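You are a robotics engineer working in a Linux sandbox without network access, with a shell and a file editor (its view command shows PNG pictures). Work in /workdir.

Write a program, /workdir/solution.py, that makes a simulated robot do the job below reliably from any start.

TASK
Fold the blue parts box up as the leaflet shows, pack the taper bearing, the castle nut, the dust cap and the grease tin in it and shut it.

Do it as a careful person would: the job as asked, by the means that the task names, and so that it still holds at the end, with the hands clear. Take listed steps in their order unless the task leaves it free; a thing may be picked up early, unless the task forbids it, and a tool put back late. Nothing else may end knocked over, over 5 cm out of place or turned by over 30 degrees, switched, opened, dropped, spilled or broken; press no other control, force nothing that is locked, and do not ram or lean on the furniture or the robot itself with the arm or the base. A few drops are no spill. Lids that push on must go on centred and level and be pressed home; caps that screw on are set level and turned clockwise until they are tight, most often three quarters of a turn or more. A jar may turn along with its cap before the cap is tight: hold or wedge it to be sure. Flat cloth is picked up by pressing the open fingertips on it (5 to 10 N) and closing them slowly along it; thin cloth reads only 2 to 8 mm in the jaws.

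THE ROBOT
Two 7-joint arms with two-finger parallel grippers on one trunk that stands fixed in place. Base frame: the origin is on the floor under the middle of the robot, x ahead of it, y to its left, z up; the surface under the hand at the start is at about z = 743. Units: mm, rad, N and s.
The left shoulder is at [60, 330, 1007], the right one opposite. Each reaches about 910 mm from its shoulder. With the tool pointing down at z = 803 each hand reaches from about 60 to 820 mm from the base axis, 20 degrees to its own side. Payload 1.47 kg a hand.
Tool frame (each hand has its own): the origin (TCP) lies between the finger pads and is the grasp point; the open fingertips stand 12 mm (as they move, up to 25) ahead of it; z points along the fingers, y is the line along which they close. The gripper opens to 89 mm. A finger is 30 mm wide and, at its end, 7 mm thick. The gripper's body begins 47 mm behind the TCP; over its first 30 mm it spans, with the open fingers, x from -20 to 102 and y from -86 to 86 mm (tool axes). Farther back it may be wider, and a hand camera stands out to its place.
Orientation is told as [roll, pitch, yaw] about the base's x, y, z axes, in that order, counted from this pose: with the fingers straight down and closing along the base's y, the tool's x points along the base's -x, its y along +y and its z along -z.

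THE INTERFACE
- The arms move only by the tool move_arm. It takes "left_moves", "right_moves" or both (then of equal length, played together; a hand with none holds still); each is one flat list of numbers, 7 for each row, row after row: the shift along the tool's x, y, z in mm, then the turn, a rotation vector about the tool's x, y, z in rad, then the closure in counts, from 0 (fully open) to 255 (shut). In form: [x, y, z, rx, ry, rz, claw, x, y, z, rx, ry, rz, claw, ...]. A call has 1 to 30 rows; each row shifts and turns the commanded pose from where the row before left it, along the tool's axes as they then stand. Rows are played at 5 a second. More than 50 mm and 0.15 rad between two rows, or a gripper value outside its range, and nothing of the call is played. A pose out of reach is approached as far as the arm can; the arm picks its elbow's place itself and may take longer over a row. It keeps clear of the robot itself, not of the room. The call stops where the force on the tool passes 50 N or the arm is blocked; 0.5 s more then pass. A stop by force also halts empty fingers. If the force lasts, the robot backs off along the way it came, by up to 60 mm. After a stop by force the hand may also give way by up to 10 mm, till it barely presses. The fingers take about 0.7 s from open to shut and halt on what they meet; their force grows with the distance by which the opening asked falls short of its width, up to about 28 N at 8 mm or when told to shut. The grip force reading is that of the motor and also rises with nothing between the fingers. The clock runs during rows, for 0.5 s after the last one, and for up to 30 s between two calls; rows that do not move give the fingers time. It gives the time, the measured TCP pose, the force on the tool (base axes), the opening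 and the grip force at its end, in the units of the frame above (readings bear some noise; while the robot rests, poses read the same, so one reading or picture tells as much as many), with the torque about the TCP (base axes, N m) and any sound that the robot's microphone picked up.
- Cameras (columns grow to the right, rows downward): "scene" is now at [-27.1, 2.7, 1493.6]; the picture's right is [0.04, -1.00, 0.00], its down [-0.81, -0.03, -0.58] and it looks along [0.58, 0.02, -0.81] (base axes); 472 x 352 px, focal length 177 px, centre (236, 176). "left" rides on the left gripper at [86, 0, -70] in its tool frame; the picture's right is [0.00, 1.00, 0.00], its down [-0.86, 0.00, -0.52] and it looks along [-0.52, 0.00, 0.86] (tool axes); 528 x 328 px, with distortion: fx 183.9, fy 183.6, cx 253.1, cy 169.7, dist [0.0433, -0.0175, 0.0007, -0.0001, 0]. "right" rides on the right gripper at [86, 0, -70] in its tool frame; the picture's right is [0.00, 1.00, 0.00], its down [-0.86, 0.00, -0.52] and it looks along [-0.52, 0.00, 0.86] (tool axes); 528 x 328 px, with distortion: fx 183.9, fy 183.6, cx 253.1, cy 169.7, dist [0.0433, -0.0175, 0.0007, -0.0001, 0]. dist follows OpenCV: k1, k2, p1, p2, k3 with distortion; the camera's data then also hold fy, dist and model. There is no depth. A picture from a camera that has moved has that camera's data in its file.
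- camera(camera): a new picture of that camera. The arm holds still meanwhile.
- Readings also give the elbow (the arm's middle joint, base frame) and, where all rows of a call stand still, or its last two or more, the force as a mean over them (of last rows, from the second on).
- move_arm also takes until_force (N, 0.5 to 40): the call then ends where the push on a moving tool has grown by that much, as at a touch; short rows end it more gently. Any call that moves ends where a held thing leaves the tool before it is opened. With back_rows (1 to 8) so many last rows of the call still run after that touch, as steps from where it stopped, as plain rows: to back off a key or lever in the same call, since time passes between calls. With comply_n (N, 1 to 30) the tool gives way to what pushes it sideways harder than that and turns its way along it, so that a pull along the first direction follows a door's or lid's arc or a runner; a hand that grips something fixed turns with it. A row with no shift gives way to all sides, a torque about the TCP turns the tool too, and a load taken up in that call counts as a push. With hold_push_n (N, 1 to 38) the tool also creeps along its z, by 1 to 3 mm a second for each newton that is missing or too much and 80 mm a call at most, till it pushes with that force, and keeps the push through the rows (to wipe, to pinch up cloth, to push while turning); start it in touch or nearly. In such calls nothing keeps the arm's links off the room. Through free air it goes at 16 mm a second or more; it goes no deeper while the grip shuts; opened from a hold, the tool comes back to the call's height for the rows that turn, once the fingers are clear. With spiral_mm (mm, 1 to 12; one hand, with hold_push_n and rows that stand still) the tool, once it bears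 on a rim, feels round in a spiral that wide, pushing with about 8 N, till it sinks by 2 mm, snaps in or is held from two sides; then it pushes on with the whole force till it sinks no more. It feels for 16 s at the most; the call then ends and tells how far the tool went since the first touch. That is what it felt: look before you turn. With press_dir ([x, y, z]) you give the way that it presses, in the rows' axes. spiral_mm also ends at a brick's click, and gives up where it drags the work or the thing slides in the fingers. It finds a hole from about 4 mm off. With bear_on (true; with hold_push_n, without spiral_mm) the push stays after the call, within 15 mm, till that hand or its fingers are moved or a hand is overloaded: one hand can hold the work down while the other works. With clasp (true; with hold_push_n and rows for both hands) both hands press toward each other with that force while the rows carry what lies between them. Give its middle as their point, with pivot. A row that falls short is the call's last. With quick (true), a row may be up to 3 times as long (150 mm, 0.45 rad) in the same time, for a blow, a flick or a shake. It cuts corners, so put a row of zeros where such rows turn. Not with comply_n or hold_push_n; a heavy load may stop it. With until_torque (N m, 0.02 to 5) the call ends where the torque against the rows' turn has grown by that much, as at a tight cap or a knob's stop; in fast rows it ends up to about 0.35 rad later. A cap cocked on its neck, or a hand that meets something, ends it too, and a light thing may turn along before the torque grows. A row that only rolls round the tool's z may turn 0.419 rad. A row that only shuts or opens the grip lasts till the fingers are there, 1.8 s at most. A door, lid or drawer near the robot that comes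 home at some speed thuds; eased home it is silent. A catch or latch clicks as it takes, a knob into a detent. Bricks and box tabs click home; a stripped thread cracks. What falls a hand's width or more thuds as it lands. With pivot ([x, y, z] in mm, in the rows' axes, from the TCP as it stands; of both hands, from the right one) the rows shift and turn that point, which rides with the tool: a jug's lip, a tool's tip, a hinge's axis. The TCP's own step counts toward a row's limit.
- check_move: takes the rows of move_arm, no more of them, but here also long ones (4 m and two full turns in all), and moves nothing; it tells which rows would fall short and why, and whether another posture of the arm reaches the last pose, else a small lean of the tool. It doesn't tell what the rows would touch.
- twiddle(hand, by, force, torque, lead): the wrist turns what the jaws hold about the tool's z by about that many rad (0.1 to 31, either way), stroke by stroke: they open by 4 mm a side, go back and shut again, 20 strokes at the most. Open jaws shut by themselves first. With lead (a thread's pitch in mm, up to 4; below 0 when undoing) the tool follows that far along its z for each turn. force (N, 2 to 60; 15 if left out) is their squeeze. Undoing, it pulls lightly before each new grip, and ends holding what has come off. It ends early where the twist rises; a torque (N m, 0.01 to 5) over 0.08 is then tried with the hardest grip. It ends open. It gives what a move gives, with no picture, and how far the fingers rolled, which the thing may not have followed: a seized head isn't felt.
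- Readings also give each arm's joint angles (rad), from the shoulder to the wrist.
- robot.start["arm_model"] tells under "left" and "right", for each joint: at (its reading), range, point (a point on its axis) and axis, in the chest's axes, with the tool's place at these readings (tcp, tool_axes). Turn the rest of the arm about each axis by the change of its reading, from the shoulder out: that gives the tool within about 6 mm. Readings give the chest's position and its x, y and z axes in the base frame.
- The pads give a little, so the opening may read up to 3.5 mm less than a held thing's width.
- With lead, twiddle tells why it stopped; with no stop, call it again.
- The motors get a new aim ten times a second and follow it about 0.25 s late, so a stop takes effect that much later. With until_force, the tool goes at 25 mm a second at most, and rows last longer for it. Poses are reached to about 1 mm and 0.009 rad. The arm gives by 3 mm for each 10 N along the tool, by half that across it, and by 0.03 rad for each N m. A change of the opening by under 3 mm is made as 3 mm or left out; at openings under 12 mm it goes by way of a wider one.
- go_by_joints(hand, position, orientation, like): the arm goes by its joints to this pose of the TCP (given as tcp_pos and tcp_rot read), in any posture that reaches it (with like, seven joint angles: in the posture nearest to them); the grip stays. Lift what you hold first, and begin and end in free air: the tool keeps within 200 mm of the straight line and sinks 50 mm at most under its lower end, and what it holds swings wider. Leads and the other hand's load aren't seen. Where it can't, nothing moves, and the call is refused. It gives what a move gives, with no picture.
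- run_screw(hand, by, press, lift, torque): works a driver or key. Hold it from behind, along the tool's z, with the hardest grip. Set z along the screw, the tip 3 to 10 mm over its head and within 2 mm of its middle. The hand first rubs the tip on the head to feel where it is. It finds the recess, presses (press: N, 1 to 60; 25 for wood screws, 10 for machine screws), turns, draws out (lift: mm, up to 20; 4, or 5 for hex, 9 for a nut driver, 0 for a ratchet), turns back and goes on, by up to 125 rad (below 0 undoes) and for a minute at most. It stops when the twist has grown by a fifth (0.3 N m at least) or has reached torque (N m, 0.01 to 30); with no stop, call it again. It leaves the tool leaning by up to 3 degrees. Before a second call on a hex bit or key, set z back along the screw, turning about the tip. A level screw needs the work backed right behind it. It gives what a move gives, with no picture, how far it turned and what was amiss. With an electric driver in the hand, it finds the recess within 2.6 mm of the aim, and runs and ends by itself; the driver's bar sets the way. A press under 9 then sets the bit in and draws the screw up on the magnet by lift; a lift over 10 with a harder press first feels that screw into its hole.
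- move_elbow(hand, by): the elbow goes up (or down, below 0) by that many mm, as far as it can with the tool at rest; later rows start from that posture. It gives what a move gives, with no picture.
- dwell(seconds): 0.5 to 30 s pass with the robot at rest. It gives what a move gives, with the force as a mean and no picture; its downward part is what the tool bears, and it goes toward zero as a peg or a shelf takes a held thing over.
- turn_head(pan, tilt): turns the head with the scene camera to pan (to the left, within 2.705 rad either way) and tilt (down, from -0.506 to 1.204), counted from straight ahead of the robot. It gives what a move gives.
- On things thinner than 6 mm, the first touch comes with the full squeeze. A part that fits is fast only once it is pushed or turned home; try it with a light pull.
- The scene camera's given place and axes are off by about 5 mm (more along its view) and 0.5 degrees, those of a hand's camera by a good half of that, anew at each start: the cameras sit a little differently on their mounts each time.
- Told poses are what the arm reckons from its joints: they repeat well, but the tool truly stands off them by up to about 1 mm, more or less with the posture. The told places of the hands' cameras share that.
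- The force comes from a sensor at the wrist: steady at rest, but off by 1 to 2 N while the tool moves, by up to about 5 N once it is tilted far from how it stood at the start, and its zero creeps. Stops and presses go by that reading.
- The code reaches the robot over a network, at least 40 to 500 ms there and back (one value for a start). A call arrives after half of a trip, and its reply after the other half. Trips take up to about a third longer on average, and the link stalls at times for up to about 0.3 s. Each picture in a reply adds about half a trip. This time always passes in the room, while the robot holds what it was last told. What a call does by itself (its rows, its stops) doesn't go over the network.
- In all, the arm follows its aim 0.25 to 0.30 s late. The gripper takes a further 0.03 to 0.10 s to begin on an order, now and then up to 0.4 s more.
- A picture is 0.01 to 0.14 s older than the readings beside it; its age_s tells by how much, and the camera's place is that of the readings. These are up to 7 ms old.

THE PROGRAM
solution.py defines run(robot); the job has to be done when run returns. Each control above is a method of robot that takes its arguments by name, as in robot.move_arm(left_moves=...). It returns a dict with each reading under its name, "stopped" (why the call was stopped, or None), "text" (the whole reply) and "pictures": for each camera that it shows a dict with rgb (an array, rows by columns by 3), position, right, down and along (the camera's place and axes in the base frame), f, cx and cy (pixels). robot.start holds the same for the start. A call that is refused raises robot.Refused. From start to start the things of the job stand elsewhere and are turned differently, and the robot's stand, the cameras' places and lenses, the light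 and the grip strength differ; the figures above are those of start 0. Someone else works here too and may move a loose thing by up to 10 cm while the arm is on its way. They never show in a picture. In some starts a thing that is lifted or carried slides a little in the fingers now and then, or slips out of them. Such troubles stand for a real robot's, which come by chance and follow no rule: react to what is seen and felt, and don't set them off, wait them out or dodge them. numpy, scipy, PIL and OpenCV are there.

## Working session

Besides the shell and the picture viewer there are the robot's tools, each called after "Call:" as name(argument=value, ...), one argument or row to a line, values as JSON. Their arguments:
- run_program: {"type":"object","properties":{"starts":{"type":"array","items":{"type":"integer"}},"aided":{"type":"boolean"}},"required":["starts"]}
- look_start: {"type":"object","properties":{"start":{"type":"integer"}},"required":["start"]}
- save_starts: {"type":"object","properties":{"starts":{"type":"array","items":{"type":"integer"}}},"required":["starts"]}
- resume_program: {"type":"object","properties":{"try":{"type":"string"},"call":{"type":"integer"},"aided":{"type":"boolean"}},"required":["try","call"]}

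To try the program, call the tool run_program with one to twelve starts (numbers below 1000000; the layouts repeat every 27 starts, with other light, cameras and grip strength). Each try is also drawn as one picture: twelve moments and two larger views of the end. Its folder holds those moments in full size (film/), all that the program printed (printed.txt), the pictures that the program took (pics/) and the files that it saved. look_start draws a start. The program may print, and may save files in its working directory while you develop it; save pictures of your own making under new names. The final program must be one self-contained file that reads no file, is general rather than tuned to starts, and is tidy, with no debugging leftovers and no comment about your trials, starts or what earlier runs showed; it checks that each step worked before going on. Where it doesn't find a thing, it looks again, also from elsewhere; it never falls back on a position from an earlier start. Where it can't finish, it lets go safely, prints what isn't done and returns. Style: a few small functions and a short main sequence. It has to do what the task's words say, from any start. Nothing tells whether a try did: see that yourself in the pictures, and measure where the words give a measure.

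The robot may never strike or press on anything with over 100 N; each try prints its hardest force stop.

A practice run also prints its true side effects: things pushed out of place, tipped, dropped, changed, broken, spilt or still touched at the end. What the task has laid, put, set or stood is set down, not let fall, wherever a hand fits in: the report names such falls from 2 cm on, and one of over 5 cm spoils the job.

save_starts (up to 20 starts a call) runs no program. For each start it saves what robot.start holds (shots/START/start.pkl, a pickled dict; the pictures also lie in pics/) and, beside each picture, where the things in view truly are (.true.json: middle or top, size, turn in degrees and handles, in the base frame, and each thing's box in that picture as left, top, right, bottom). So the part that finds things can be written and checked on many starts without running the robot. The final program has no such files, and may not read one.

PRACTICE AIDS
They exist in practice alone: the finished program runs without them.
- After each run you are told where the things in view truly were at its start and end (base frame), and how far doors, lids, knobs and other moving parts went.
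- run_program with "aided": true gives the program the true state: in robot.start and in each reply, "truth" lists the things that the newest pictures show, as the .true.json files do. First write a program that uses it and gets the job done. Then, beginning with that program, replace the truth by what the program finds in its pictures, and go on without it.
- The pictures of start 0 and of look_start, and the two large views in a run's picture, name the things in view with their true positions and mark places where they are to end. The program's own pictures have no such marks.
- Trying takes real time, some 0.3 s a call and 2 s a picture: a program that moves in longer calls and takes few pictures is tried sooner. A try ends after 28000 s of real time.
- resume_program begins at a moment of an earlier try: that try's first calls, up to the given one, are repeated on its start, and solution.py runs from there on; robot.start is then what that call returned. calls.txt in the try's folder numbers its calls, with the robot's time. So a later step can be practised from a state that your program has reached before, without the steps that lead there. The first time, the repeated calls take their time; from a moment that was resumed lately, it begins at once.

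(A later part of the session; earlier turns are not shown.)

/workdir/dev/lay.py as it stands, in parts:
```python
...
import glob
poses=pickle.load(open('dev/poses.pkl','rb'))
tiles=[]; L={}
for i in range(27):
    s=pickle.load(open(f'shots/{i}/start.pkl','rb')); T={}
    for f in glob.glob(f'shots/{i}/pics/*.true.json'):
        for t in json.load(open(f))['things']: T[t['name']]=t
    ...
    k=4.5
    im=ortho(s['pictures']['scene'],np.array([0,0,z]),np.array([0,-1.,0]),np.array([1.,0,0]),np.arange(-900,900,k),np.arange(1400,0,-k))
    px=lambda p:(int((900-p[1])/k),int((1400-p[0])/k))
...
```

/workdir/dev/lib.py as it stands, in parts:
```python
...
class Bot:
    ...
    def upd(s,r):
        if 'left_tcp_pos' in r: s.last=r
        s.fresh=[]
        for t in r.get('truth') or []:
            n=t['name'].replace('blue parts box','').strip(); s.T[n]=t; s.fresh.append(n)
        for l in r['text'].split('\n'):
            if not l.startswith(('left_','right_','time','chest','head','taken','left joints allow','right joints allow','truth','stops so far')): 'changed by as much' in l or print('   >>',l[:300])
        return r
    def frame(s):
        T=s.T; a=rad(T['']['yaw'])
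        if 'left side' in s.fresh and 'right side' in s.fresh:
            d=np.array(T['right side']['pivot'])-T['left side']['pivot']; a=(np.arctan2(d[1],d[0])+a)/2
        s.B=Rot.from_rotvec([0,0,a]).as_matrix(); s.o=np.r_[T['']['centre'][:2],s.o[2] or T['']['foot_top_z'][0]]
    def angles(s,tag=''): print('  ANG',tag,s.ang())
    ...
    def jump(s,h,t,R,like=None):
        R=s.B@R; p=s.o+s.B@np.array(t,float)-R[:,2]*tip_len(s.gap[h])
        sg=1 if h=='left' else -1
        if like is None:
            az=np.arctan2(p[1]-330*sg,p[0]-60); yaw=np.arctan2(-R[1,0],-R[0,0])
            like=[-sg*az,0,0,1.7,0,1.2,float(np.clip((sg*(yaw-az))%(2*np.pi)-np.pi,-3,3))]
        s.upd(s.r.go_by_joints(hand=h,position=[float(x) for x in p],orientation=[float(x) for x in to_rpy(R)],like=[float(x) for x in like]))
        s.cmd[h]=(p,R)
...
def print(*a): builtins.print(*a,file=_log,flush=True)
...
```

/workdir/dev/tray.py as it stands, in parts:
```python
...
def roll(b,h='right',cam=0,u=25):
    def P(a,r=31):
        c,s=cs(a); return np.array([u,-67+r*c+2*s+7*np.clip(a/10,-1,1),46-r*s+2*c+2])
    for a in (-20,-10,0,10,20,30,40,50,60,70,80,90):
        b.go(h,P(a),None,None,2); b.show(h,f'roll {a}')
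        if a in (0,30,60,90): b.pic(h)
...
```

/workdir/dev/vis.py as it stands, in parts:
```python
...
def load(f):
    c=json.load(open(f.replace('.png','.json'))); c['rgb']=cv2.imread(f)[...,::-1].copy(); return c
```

View /workdir/dev/lay0.png

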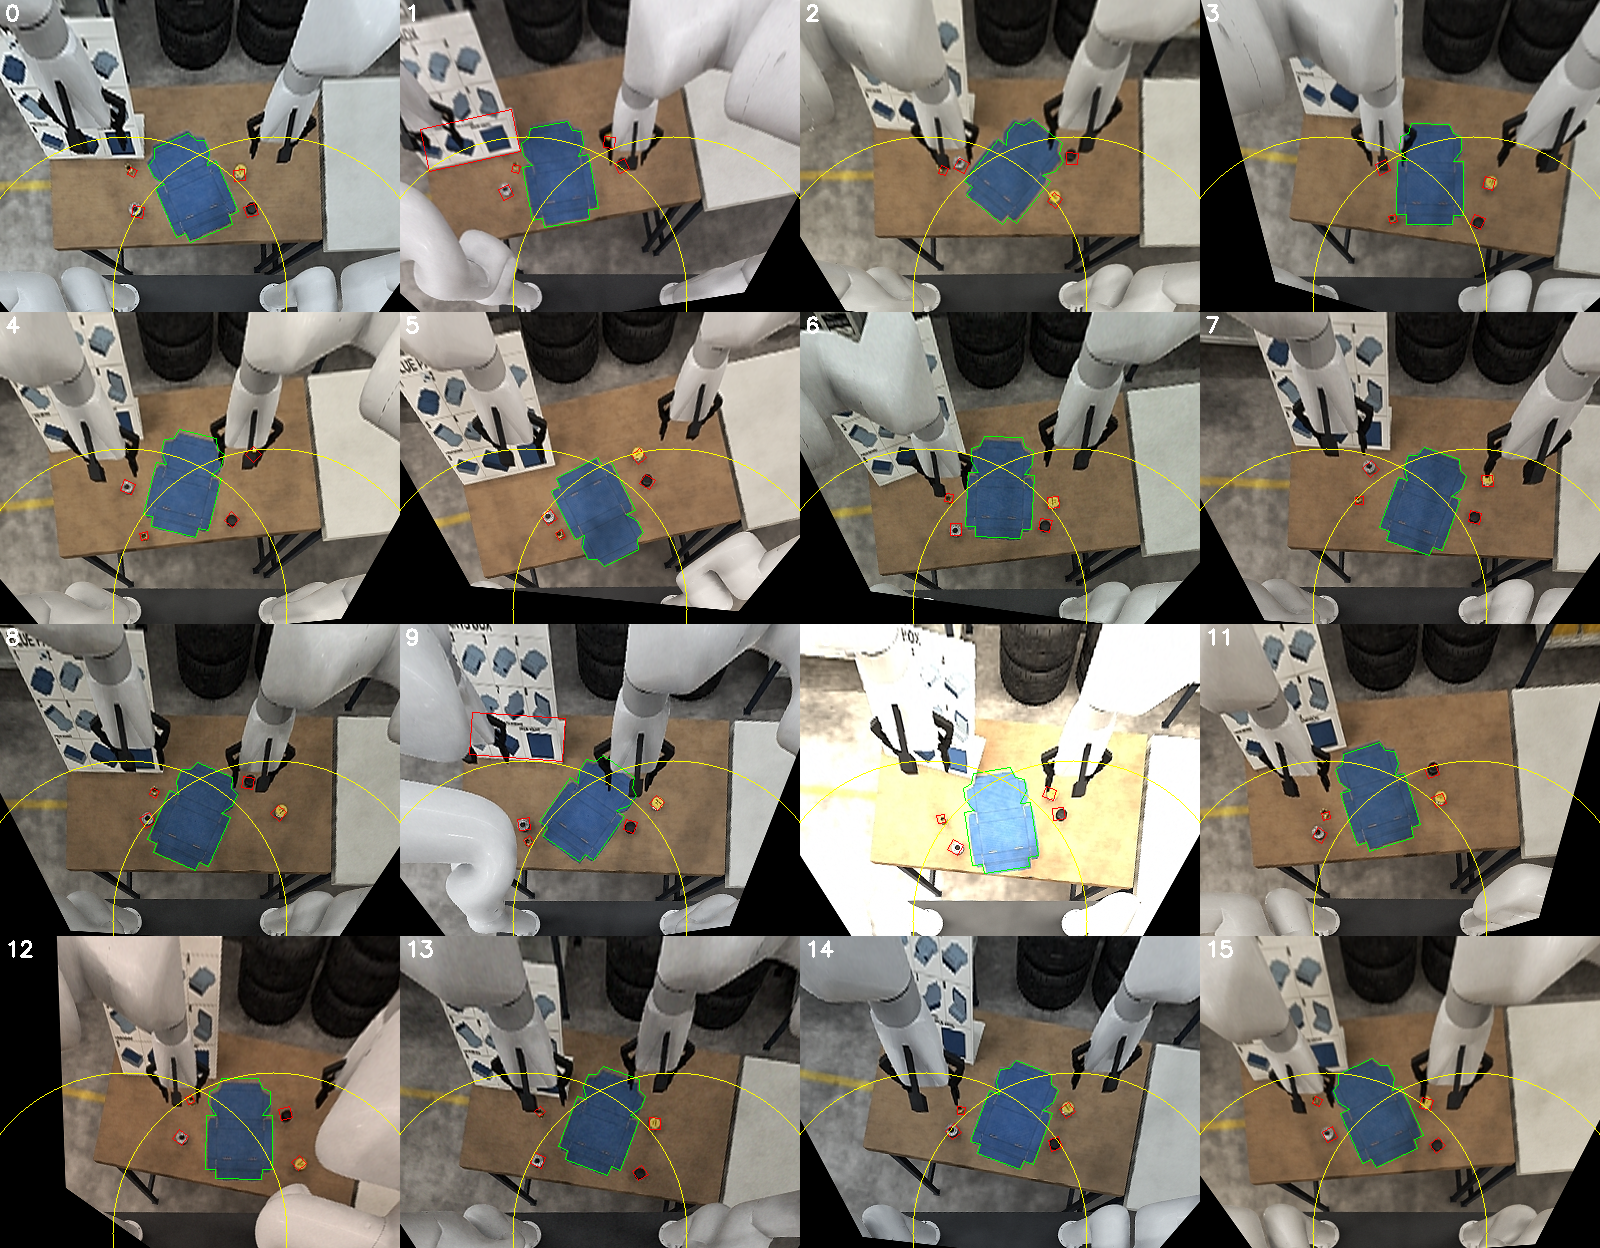

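View /workdir/dev/lay1.png

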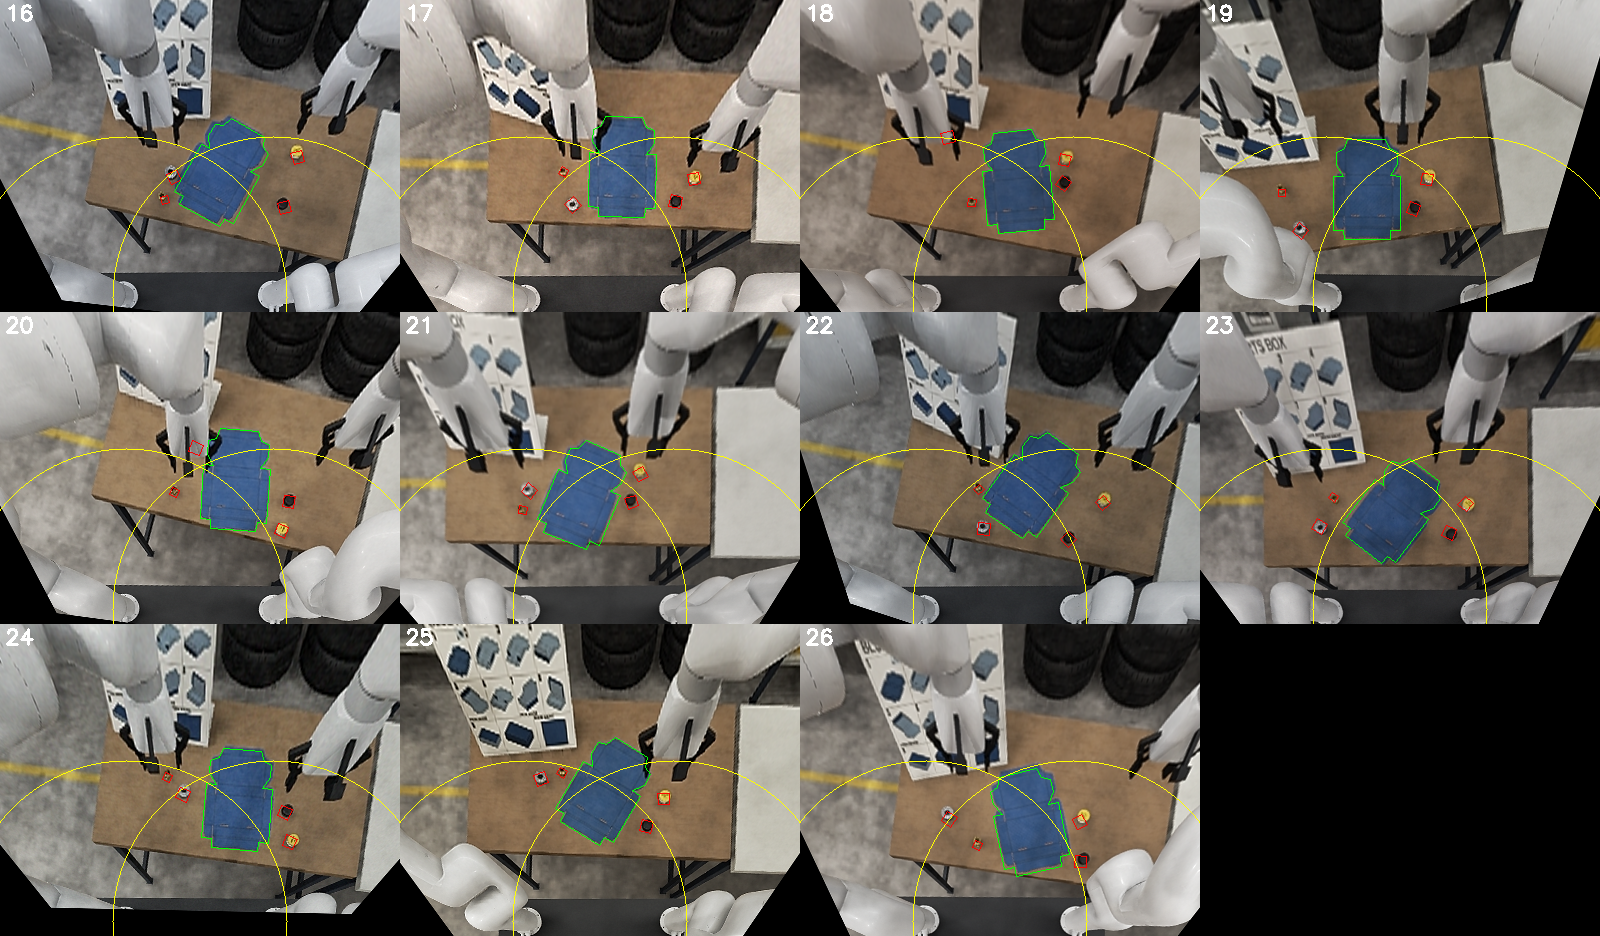

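```bash
mkdir -p /workdir/src; cd /workdir; cat > src/a_model.py <<'EOF'
"""Folds the blue parts box, packs the four parts in it and shuts it.

Places are given in the box's own frame, in mm: u to the right, v from the front wall toward
the lid, w up from the table, with the origin under the middle of the box's floor.
Angles are in degrees. A side is LEFT or RIGHT and also names the hand that works there.
"""
import cv2
import numpy as np
from scipy import ndimage
from scipy.optimize import least_squares
from scipy.spatial.transform import Rotation

LEFT, RIGHT = -1, 1
FRONT, BACK = -1, 1
HAND = {LEFT: "left", RIGHT: "right"}
U, V, W = np.eye(3)


class Failed(Exception):
    """A step did not work."""


def vec(*xs):
    return np.array(xs, float)


def cos_sin(angle):
    return np.cos(np.radians(angle)), np.sin(np.radians(angle))


def turn(axis, angle):
    return cv2.Rodrigues(np.radians(angle) * np.asarray(axis, float))[0]


# ---------------------------------------------------------------- the blank

CARD = 3.0          # thickness
HALF_U = 106.5      # creases of the side walls
HALF_V = 71.5       # creases of the front and the back wall
EAR_V = 68.1        # creases of the ears, and middle of the doubled front wall
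WALL = 43.1         # height of a wall over its crease
LID = 133.0         # from the lid's crease to the tuck's
WING_U = 102.6      # creases of the lid's wings


def make_panels():
    """Panel -> (parent, point on its crease, direction away from the crease, flat outline)."""
    def both(half):
        return half + [(-u, v) for u, v in half[::-1]]

    panels = {
        "floor": (None, (0, 0), V, both([(106.5, -71.5), (106.5, 71.5)])),
        "front": ("floor", (0, -71.5), -V, both([(108, -114.5), (108, -71.5)])),
        "rim": ("front", (0, -114.5), -V, both([(104, -121.3), (104, -114.5)])),
        "inner": ("rim", (0, -121.3), -V,
                  both([(42, -163), (45, -166), (74, -166), (77, -163), (101.5, -163), (104, -121.3)])),
        "back": ("floor", (0, 71.5), V, both([(108, 71.5), (108, 114.6)])),
        "lid": ("back", (0, 114.6), V, both([(102.6, 114.6), (102.6, 247.6)])),
        "tuck": ("lid", (0, 247.6), V, both([(99, 247.6), (85, 286)])),
    }
    for s in HAND:
        def own(outline):
            return [(s * u, v) for u, v in outline][::s]

        panels["side", s] = ("floor", (s * HALF_U, 0), s * U,
                             own([(106.5, -69), (149.7, -69), (149.7, 69), (106.5, 69)]))
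        panels["ear", s, FRONT] = (("side", s), (0, -EAR_V), -V,
                                   own([(110, -68), (110, -124), (138, -124), (148.5, -102), (148.5, -68)]))
        panels["ear", s, BACK] = (("side", s), (0, EAR_V), V,
                                  own([(148.5, 68), (148.5, 99), (138, 119), (110, 119), (110, 68)]))
        panels["wing", s] = ("lid", (s * WING_U, 0), s * U,
                             own([(102.6, 122), (112, 128), (125, 142), (135, 158), (138, 175),
                                  (138, 227), (102.6, 241)]))
    return panels


PANELS = make_panels()


def place_panels(pose, folds):
    """Rotation and shift that take each flat panel into the base frame; pose is (x, y, z, yaw)."""
    placed = {None: (turn(W, pose[3]), pose[:3])}
    for name, (parent, crease, out, _) in PANELS.items():
        R, t = placed[parent]
        crease = vec(*crease, CARD / 2)
        folded = R @ turn(vec(out[1], -out[0], 0), folds[name]) if name in folds else R
        placed[name] = folded, t + (R - folded) @ crease
    return placed

EOF
cat > src/b_vision.py <<'EOF'

# ---------------------------------------------------------------- seeing

def project(cam, points, fix=np.zeros(6)):
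    """Pixels of base-frame points; fix is the camera's error on its mount (mm and degrees)."""
    axes = np.array([cam["right"], cam["down"], cam["along"]])
    p = ((points - cam["position"]) @ axes.T - fix[:3]) @ turn(fix[3:], 1)
    depth = np.maximum(p[..., 2], 5)
    x, y = p[..., 0] / depth, p[..., 1] / depth
    k1, k2, p1, p2, k3 = cam.get("dist", np.zeros(5))
    r2 = np.minimum(x * x + y * y, 4)
    k = 1 + r2 * (k1 + r2 * (k2 + r2 * k3)) + 2 * (p1 * y + p2 * x)
    return np.stack([cam["cx"] + cam["f"] * (x * k + p2 * r2),
                     cam["cy"] + cam.get("fy", cam["f"]) * (y * k + p1 * r2)], -1) - 0.5


def sample(image, pixels):
    pixels = np.clip(pixels, -9, 9999).astype(np.float32)
    return cv2.remap(image, pixels[..., 0], pixels[..., 1], cv2.INTER_LINEAR)


def blueness(rgb):
    """Well above 0 on the card, below 0 on the wooden table, near 0 on the robot."""
    rgb = rgb.astype(np.float32)
    return (rgb[..., 2] - rgb[..., 0]) / (rgb[..., 2] + rgb[..., 0] + 20)


def faces(cam, fix, placed):
    """For each panel: the flat corners of the face that is turned to the camera, and their pixels."""
    for name, (_, _, _, outline) in PANELS.items():
        R, t = placed[name]
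        upper = (cam["position"] - t) @ R[:, 2] > CARD / 2
        corners = np.array([(u, v, CARD * upper) for u, v in outline])[::1 if upper else -1]
        yield name, corners, project(cam, corners @ R.T + t, fix)


def silhouette(cam, fix, placed):
    mask = np.zeros(cam["rgb"].shape[:2], np.uint8)
    for _, _, pixels in faces(cam, fix, placed):
        cv2.fillPoly(mask, [np.round(pixels * 8).astype(np.int32)], 1, shift=3)
    return mask


def match_edges(cam, fix, placed, reach):
    """Pairs points on the model's outline with the nearest step from blue to table colour.

    Returns a list of (panel, flat points, pixels found, normals) and how many points were in view."""
    mask = silhouette(cam, fix, placed).astype(np.float32)
    rgb = cv2.GaussianBlur(cam["rgb"].astype(np.float32), (0, 0), 0.7)
    blue, level = blueness(rgb), rgb[..., 2] - rgb[..., 0]
    steps = np.arange(-reach - 2, reach + 2.1, 0.5)
    matches, in_view = [], 0
    for name, corners, _ in faces(cam, fix, placed):
        R, t = placed[name]
        points, ahead = [], []
        for a, b in zip(corners, np.roll(corners, -1, 0)):
            n = int(np.linalg.norm(b - a) / 6)
            points += [a + (b - a) * i / (n + 1) for i in range(1, n + 1)]
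            ahead += [(b - a) / (n + 1)] * n
        points = np.array(points)
        at = project(cam, points @ R.T + t, fix)
        along = project(cam, (points + ahead) @ R.T + t, fix) - at
        normal = along[:, ::-1] * (-1, 1) / (np.linalg.norm(along, axis=1, keepdims=True) + 1e-9)
        keep = sample(mask, at[:, None] + normal[:, None] * vec(2, 3.5, 5, 7)[:, None]).max(1) < 0.3
        keep &= ((at > 4) & (at < vec(*mask.shape[::-1]) - 5)).all(1)
        line = at[:, None] + normal[:, None] * steps[:, None]
        colour, height = sample(blue, line), sample(level, line)
        in_view += (keep & (abs(colour) > 0.08)[:, [0, -1]].all(1)).sum()
        drop = (height[:, 2:-6] - height[:, 6:-2]).clip(0)
        valid = (colour[:, :-8] > 0.1) & (colour[:, 8:] < -0.04)
        best = (drop * valid * (1 - 0.3 * abs(steps[4:-4]) / reach)).argmax(1)
        weight = drop ** 2 * (abs(np.arange(drop.shape[1]) - best[:, None]) <= 4) + 1e-9
        found = at + normal * ((weight @ steps[4:-4]) / weight.sum(1))[:, None]
        keep &= valid.any(1)
        if keep.any():
            matches.append((name, points[keep], found[keep], normal[keep]))
    return matches, in_view


def edge_errors(cam, fix, placed, matches):
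    if not matches:
        return np.zeros(0)
    points = np.vstack([p @ placed[name][0].T + placed[name][1] for name, p, _, _ in matches])
    found, normal = (np.vstack([m[i] for m in matches]) for i in (2, 3))
    return ((project(cam, points, fix) - found) * normal).sum(1)

EOF
cat > dev/t1.py <<'EOF'
exec(open('src/a_model.py').read()+open('src/b_vision.py').read())
import pickle
np.set_printoptions(precision=2,suppress=True,linewidth=200)
poses=pickle.load(open('dev/poses.pkl','rb'))
us=np.arange(-170,170,.25); vs=np.arange(300,-180,-.25); G=np.stack([*np.meshgrid(us,vs),np.full((len(vs),len(us)),3.)],-1)
acc=0;wt=0; F=[]
for i in range(27):
    s=pickle.load(open(f'shots/{i}/start.pkl','rb')); o,u,v=poses[i]
    import json,glob
    t=[t for f in glob.glob(f'shots/{i}/pics/*.true.json') for t in json.load(open(f))['things'] if t['name']=='blue parts box'][0]
    pose=vec(o[0],o[1],t['foot_top_z'][0],np.degrees(np.arctan2(u[1],u[0]))); placed=place_panels(pose,{})
    for c in('left','right'):
        cam=s['pictures'][c]; fix=np.zeros(6)
        for reach in (8,4,3):
            m,n=match_edges(cam,fix,placed,reach)
            fix=least_squares(lambda f:np.r_[edge_errors(cam,f,placed,m),f/vec(3,3,3,.3,.3,.3)],fix,loss='soft_l1',f_scale=.7).x
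        e=edge_errors(cam,fix,placed,m)
        if len(e)<100: continue
        if i<8: print(i,c,n,len(e),e.std().round(2),fix)
        F.append(fix)
        R,t=placed[None]; P=G@R.T+t; im=sample(cam['rgb'].astype(np.float32),project(cam,P,fix))
        ok=cv2.erode((im.sum(-1)>150).astype(np.uint8),np.ones((25,25)))*(300/np.linalg.norm(P-cam['position'],axis=-1))**6
        acc=acc+im*ok[...,None]; wt=wt+ok
print(np.mean(F,0),np.std(F,0))
acc=acc+acc[:,::-1]; wt=wt+wt[:,::-1]
im=(acc/(wt[...,None]+1e-9)*1.4).clip(0,255).astype(np.uint8)
for n,(p,c,o,ol) in PANELS.items():
    cv2.polylines(im,[np.array([((u+170)*4-.5,(300-v)*4) for u,v in ol]).round().astype(np.int32)],True,(255,255,0))
im=im[:,680:]
cv2.imwrite('dev/m.png',np.hstack([im[:960],im[960:]])[...,::-1])
EOF
time python3 dev/t1.py
```

```text
0 left 202 203 0.26 [ 0.56 -1.13 -4.51  0.28  0.22 -0.02]
0 right 204 190 0.22 [ 0.95 -0.95  3.64 -0.31 -0.19 -0.32]
1 left 187 192 0.25 [-1.12  0.91 -0.42  0.46 -0.04  0.01]
1 right 200 189 0.24 [-0.07 -0.35 -1.03 -0.1   0.03 -0.31]
2 left 194 190 0.23 [ 1.45 -2.85 -2.56 -0.1  -0.14  0.01]
2 right 210 209 0.32 [-0.88  2.61 -2.76 -0.29 -0.21 -0.15]
3 left 198 193 0.24 [-4.3   0.73 -2.3  -0.16  0.22 -0.22]
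3 right 198 186 0.25 [-2.32 -0.42  2.59 -0.13 -0.08 -0.13]
4 left 187 189 0.2 [ 1.27 -0.17 -2.18 -0.48  0.01 -0.08]
4 right 205 192 0.17 [-2.17 -0.29 -4.83 -0.13 -0.48 -0.06]
5 left 163 183 0.46 [-1.56  3.1  -3.23 -0.06  0.41  0.27]
5 right 109 109 0.39 [-2.19  3.49 -3.55 -0.36 -0.1  -0.01]
6 left 190 191 0.22 [-0.56  0.84  3.37 -0.08  0.21 -0.17]
6 right 207 195 0.22 [-1.72 -1.73 -5.57 -0.12 -0.17 -0.4 ]
7 left 202 202 0.27 [-0.6  -1.93  2.03  0.03 -0.05  0.39]
7 right 194 205 0.52 [-0.48  1.3   0.42 -0.24 -0.32 -0.37]
[-0.31  0.17 -1.07 -0.06 -0.03 -0.07] [1.77 1.73 3.42 0.18 0.23 0.17]
real	0m25.208s
user	0m20.884s
sys	0m3.995s
```

View /workdir/dev/m.png

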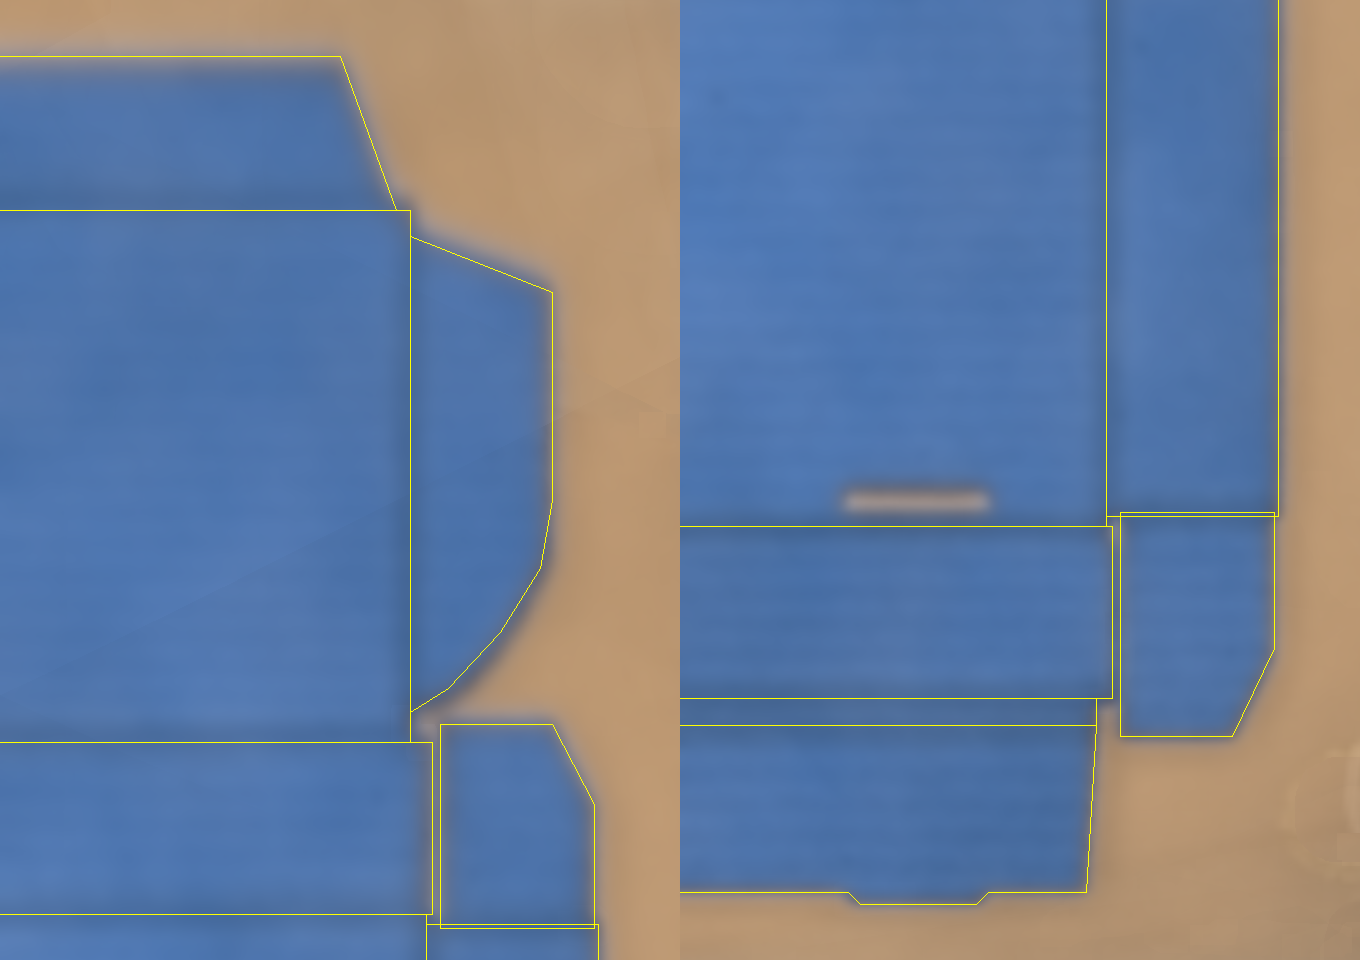

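```bash
cd /workdir && ls . dev src runs | head -150 && cat src/a_model.py src/b_vision.py
```

```text
.:
dev
pics
runs
shots
solution.py
src
start0

dev:
L
LL
M
all_scene.png
base0.py
e1.py
e10.py
e11.py
e12.py
e13.py
e14.py
e15.py
e16.py
e2.py
e3.py
e4.py
e5.py
e6.py
e7.py
e8.py
e9.py
fitc.py
geo.py
grip.png
kin.py
lay.py
lay0.png
lay1.png
leaf0.png
leaf1.png
lib.py
lid.py
m.png
o0.png
o1.png
o2.png
omean.png
poses.pkl
s0_left.png
s0_right.png
s0_scene.png
t1.py
things.pkl
tray.py
vis.py

runs:
003_start0
004_start6
005_start6
006_start6
007_start6
008_start6
009_start6
010_start6
011_start6
012_start6
013_start6
014_start6
015_start6
016_start6
017_start6
018_start6
019_start6
020_start6
021_start6
022_start6
023_start6
024_start6
025_start6
026_start6
027_start6
028_start6
029_start6
030_start6
031_start6
032_start6
033_start6
034_start6
035_start6
036_start6
037_start6
038_start6
039_start6

src:
a_model.py
b_vision.py
"""Folds the blue parts box, packs the four parts in it and shuts it.

Places are given in the box's own frame, in mm: u to the right, v from the front wall toward
the lid, w up from the table, with the origin under the middle of the box's floor.
Angles are in degrees. A side is LEFT or RIGHT and also names the hand that works there.
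"""
import cv2
import numpy as np
from scipy import ndimage
from scipy.optimize import least_squares
from scipy.spatial.transform import Rotation

LEFT, RIGHT = -1, 1
FRONT, BACK = -1, 1
HAND = {LEFT: "left", RIGHT: "right"}
U, V, W = np.eye(3)


class Failed(Exception):
    """A step did not work."""


def vec(*xs):
    return np.array(xs, float)


def cos_sin(angle):
    return np.cos(np.radians(angle)), np.sin(np.radians(angle))


def turn(axis, angle):
    return cv2.Rodrigues(np.radians(angle) * np.asarray(axis, float))[0]


# ---------------------------------------------------------------- the blank

CARD = 3.0          # thickness
HALF_U = 106.5      # creases of the side walls
HALF_V = 71.5       # creases of the front and the back wall
EAR_V = 68.1        # creases of the ears, and middle of the doubled front wall
WALL = 43.1         # height of a wall over its crease
LID = 133.0         # from the lid's crease to the tuck's
WING_U = 102.6      # creases of the lid's wings


def make_panels():
    """Panel -> (parent, point on its crease, direction away from the crease, flat outline)."""
    def both(half):
        return half + [(-u, v) for u, v in half[::-1]]

    panels = {
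        "floor": (None, (0, 0), V, both([(106.5, -71.5), (106.5, 71.5)])),
        "front": ("floor", (0, -71.5), -V, both([(108, -114.5), (108, -71.5)])),
        "rim": ("front", (0, -114.5), -V, both([(104, -121.3), (104, -114.5)])),
        "inner": ("rim", (0, -121.3), -V,
                  both([(42, -163), (45, -166), (74, -166), (77, -163), (101.5, -163), (104, -121.3)])),
        "back": ("floor", (0, 71.5), V, both([(108, 71.5), (108, 114.6)])),
        "lid": ("back", (0, 114.6), V, both([(102.6, 114.6), (102.6, 247.6)])),
        "tuck": ("lid", (0, 247.6), V, both([(99, 247.6), (85, 286)])),
    }
    for s in HAND:
        def own(outline):
            return [(s * u, v) for u, v in outline][::s]

        panels["side", s] = ("floor", (s * HALF_U, 0), s * U,
                             own([(106.5, -69), (149.7, -69), (149.7, 69), (106.5, 69)]))
        panels["ear", s, FRONT] = (("side", s), (0, -EAR_V), -V,
                                   own([(110, -68), (110, -124), (138, -124), (148.5, -102), (148.5, -68)]))
        panels["ear", s, BACK] = (("side", s), (0, EAR_V), V,
                                  own([(148.5, 68), (148.5, 99), (138, 119), (110, 119), (110, 68)]))
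        panels["wing", s] = ("lid", (s * WING_U, 0), s * U,
                             own([(102.6, 122), (112, 128), (125, 142), (135, 158), (138, 175),
                                  (138, 227), (102.6, 241)]))
    return panels


PANELS = make_panels()


def place_panels(pose, folds):
    """Rotation and shift that take each flat panel into the base frame; pose is (x, y, z, yaw)."""
    placed = {None: (turn(W, pose[3]), pose[:3])}
    for name, (parent, crease, out, _) in PANELS.items():
        R, t = placed[parent]
        crease = vec(*crease, CARD / 2)
        folded = R @ turn(vec(out[1], -out[0], 0), folds[name]) if name in folds else R
        placed[name] = folded, t + (R - folded) @ crease
    return placed


# ---------------------------------------------------------------- seeing

def project(cam, points, fix=np.zeros(6)):
    """Pixels of base-frame points; fix is the camera's error on its mount (mm and degrees)."""
    axes = np.array([cam["right"], cam["down"], cam["along"]])
    p = ((points - cam["position"]) @ axes.T - fix[:3]) @ turn(fix[3:], 1)
    depth = np.maximum(p[..., 2], 5)
    x, y = p[..., 0] / depth, p[..., 1] / depth
    k1, k2, p1, p2, k3 = cam.get("dist", np.zeros(5))
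    r2 = np.minimum(x * x + y * y, 4)
    k = 1 + r2 * (k1 + r2 * (k2 + r2 * k3)) + 2 * (p1 * y + p2 * x)
    return np.stack([cam["cx"] + cam["f"] * (x * k + p2 * r2),
                     cam["cy"] + cam.get("fy", cam["f"]) * (y * k + p1 * r2)], -1) - 0.5


def sample(image, pixels):
    pixels = np.clip(pixels, -9, 9999).astype(np.float32)
    return cv2.remap(image, pixels[..., 0], pixels[..., 1], cv2.INTER_LINEAR)


def blueness(rgb):
    """Well above 0 on the card, below 0 on the wooden table, near 0 on the robot."""
    rgb = rgb.astype(np.float32)
    return (rgb[..., 2] - rgb[..., 0]) / (rgb[..., 2] + rgb[..., 0] + 20)


def faces(cam, fix, placed):
    """For each panel: the flat corners of the face that is turned to the camera, and their pixels."""
    for name, (_, _, _, outline) in PANELS.items():
        R, t = placed[name]
        upper = (cam["position"] - t) @ R[:, 2] > CARD / 2
        corners = np.array([(u, v, CARD * upper) for u, v in outline])[::1 if upper else -1]
        yield name, corners, project(cam, corners @ R.T + t, fix)


def silhouette(cam, fix, placed):
    mask = np.zeros(cam["rgb"].shape[:2], np.uint8)
    for _, _, pixels in faces(cam, fix, placed):
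        cv2.fillPoly(mask, [np.round(pixels * 8).astype(np.int32)], 1, shift=3)
    return mask


def match_edges(cam, fix, placed, reach):
    """Pairs points on the model's outline with the nearest step from blue to table colour.

    Returns a list of (panel, flat points, pixels found, normals) and how many points were in view."""
    mask = silhouette(cam, fix, placed).astype(np.float32)
    rgb = cv2.GaussianBlur(cam["rgb"].astype(np.float32), (0, 0), 0.7)
    blue, level = blueness(rgb), rgb[..., 2] - rgb[..., 0]
    steps = np.arange(-reach - 2, reach + 2.1, 0.5)
    matches, in_view = [], 0
    for name, corners, _ in faces(cam, fix, placed):
        R, t = placed[name]
        points, ahead = [], []
        for a, b in zip(corners, np.roll(corners, -1, 0)):
            n = int(np.linalg.norm(b - a) / 6)
            points += [a + (b - a) * i / (n + 1) for i in range(1, n + 1)]
            ahead += [(b - a) / (n + 1)] * n
        points = np.array(points)
        at = project(cam, points @ R.T + t, fix)
        along = project(cam, (points + ahead) @ R.T + t, fix) - at
        normal = along[:, ::-1] * (-1, 1) / (np.linalg.norm(along, axis=1, keepdims=True) + 1e-9)
        keep = sample(mask, at[:, None] + normal[:, None] * vec(2, 3.5, 5, 7)[:, None]).max(1) < 0.3
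        keep &= ((at > 4) & (at < vec(*mask.shape[::-1]) - 5)).all(1)
        line = at[:, None] + normal[:, None] * steps[:, None]
        colour, height = sample(blue, line), sample(level, line)
        in_view += (keep & (abs(colour) > 0.08)[:, [0, -1]].all(1)).sum()
        drop = (height[:, 2:-6] - height[:, 6:-2]).clip(0)
        valid = (colour[:, :-8] > 0.1) & (colour[:, 8:] < -0.04)
        best = (drop * valid * (1 - 0.3 * abs(steps[4:-4]) / reach)).argmax(1)
        weight = drop ** 2 * (abs(np.arange(drop.shape[1]) - best[:, None]) <= 4) + 1e-9
        found = at + normal * ((weight @ steps[4:-4]) / weight.sum(1))[:, None]
        keep &= valid.any(1)
        if keep.any():
            matches.append((name, points[keep], found[keep], normal[keep]))
    return matches, in_view


def edge_errors(cam, fix, placed, matches):
    if not matches:
        return np.zeros(0)
    points = np.vstack([p @ placed[name][0].T + placed[name][1] for name, p, _, _ in matches])
    found, normal = (np.vstack([m[i] for m in matches]) for i in (2, 3))
    return ((project(cam, points, fix) - found) * normal).sum(1)
```

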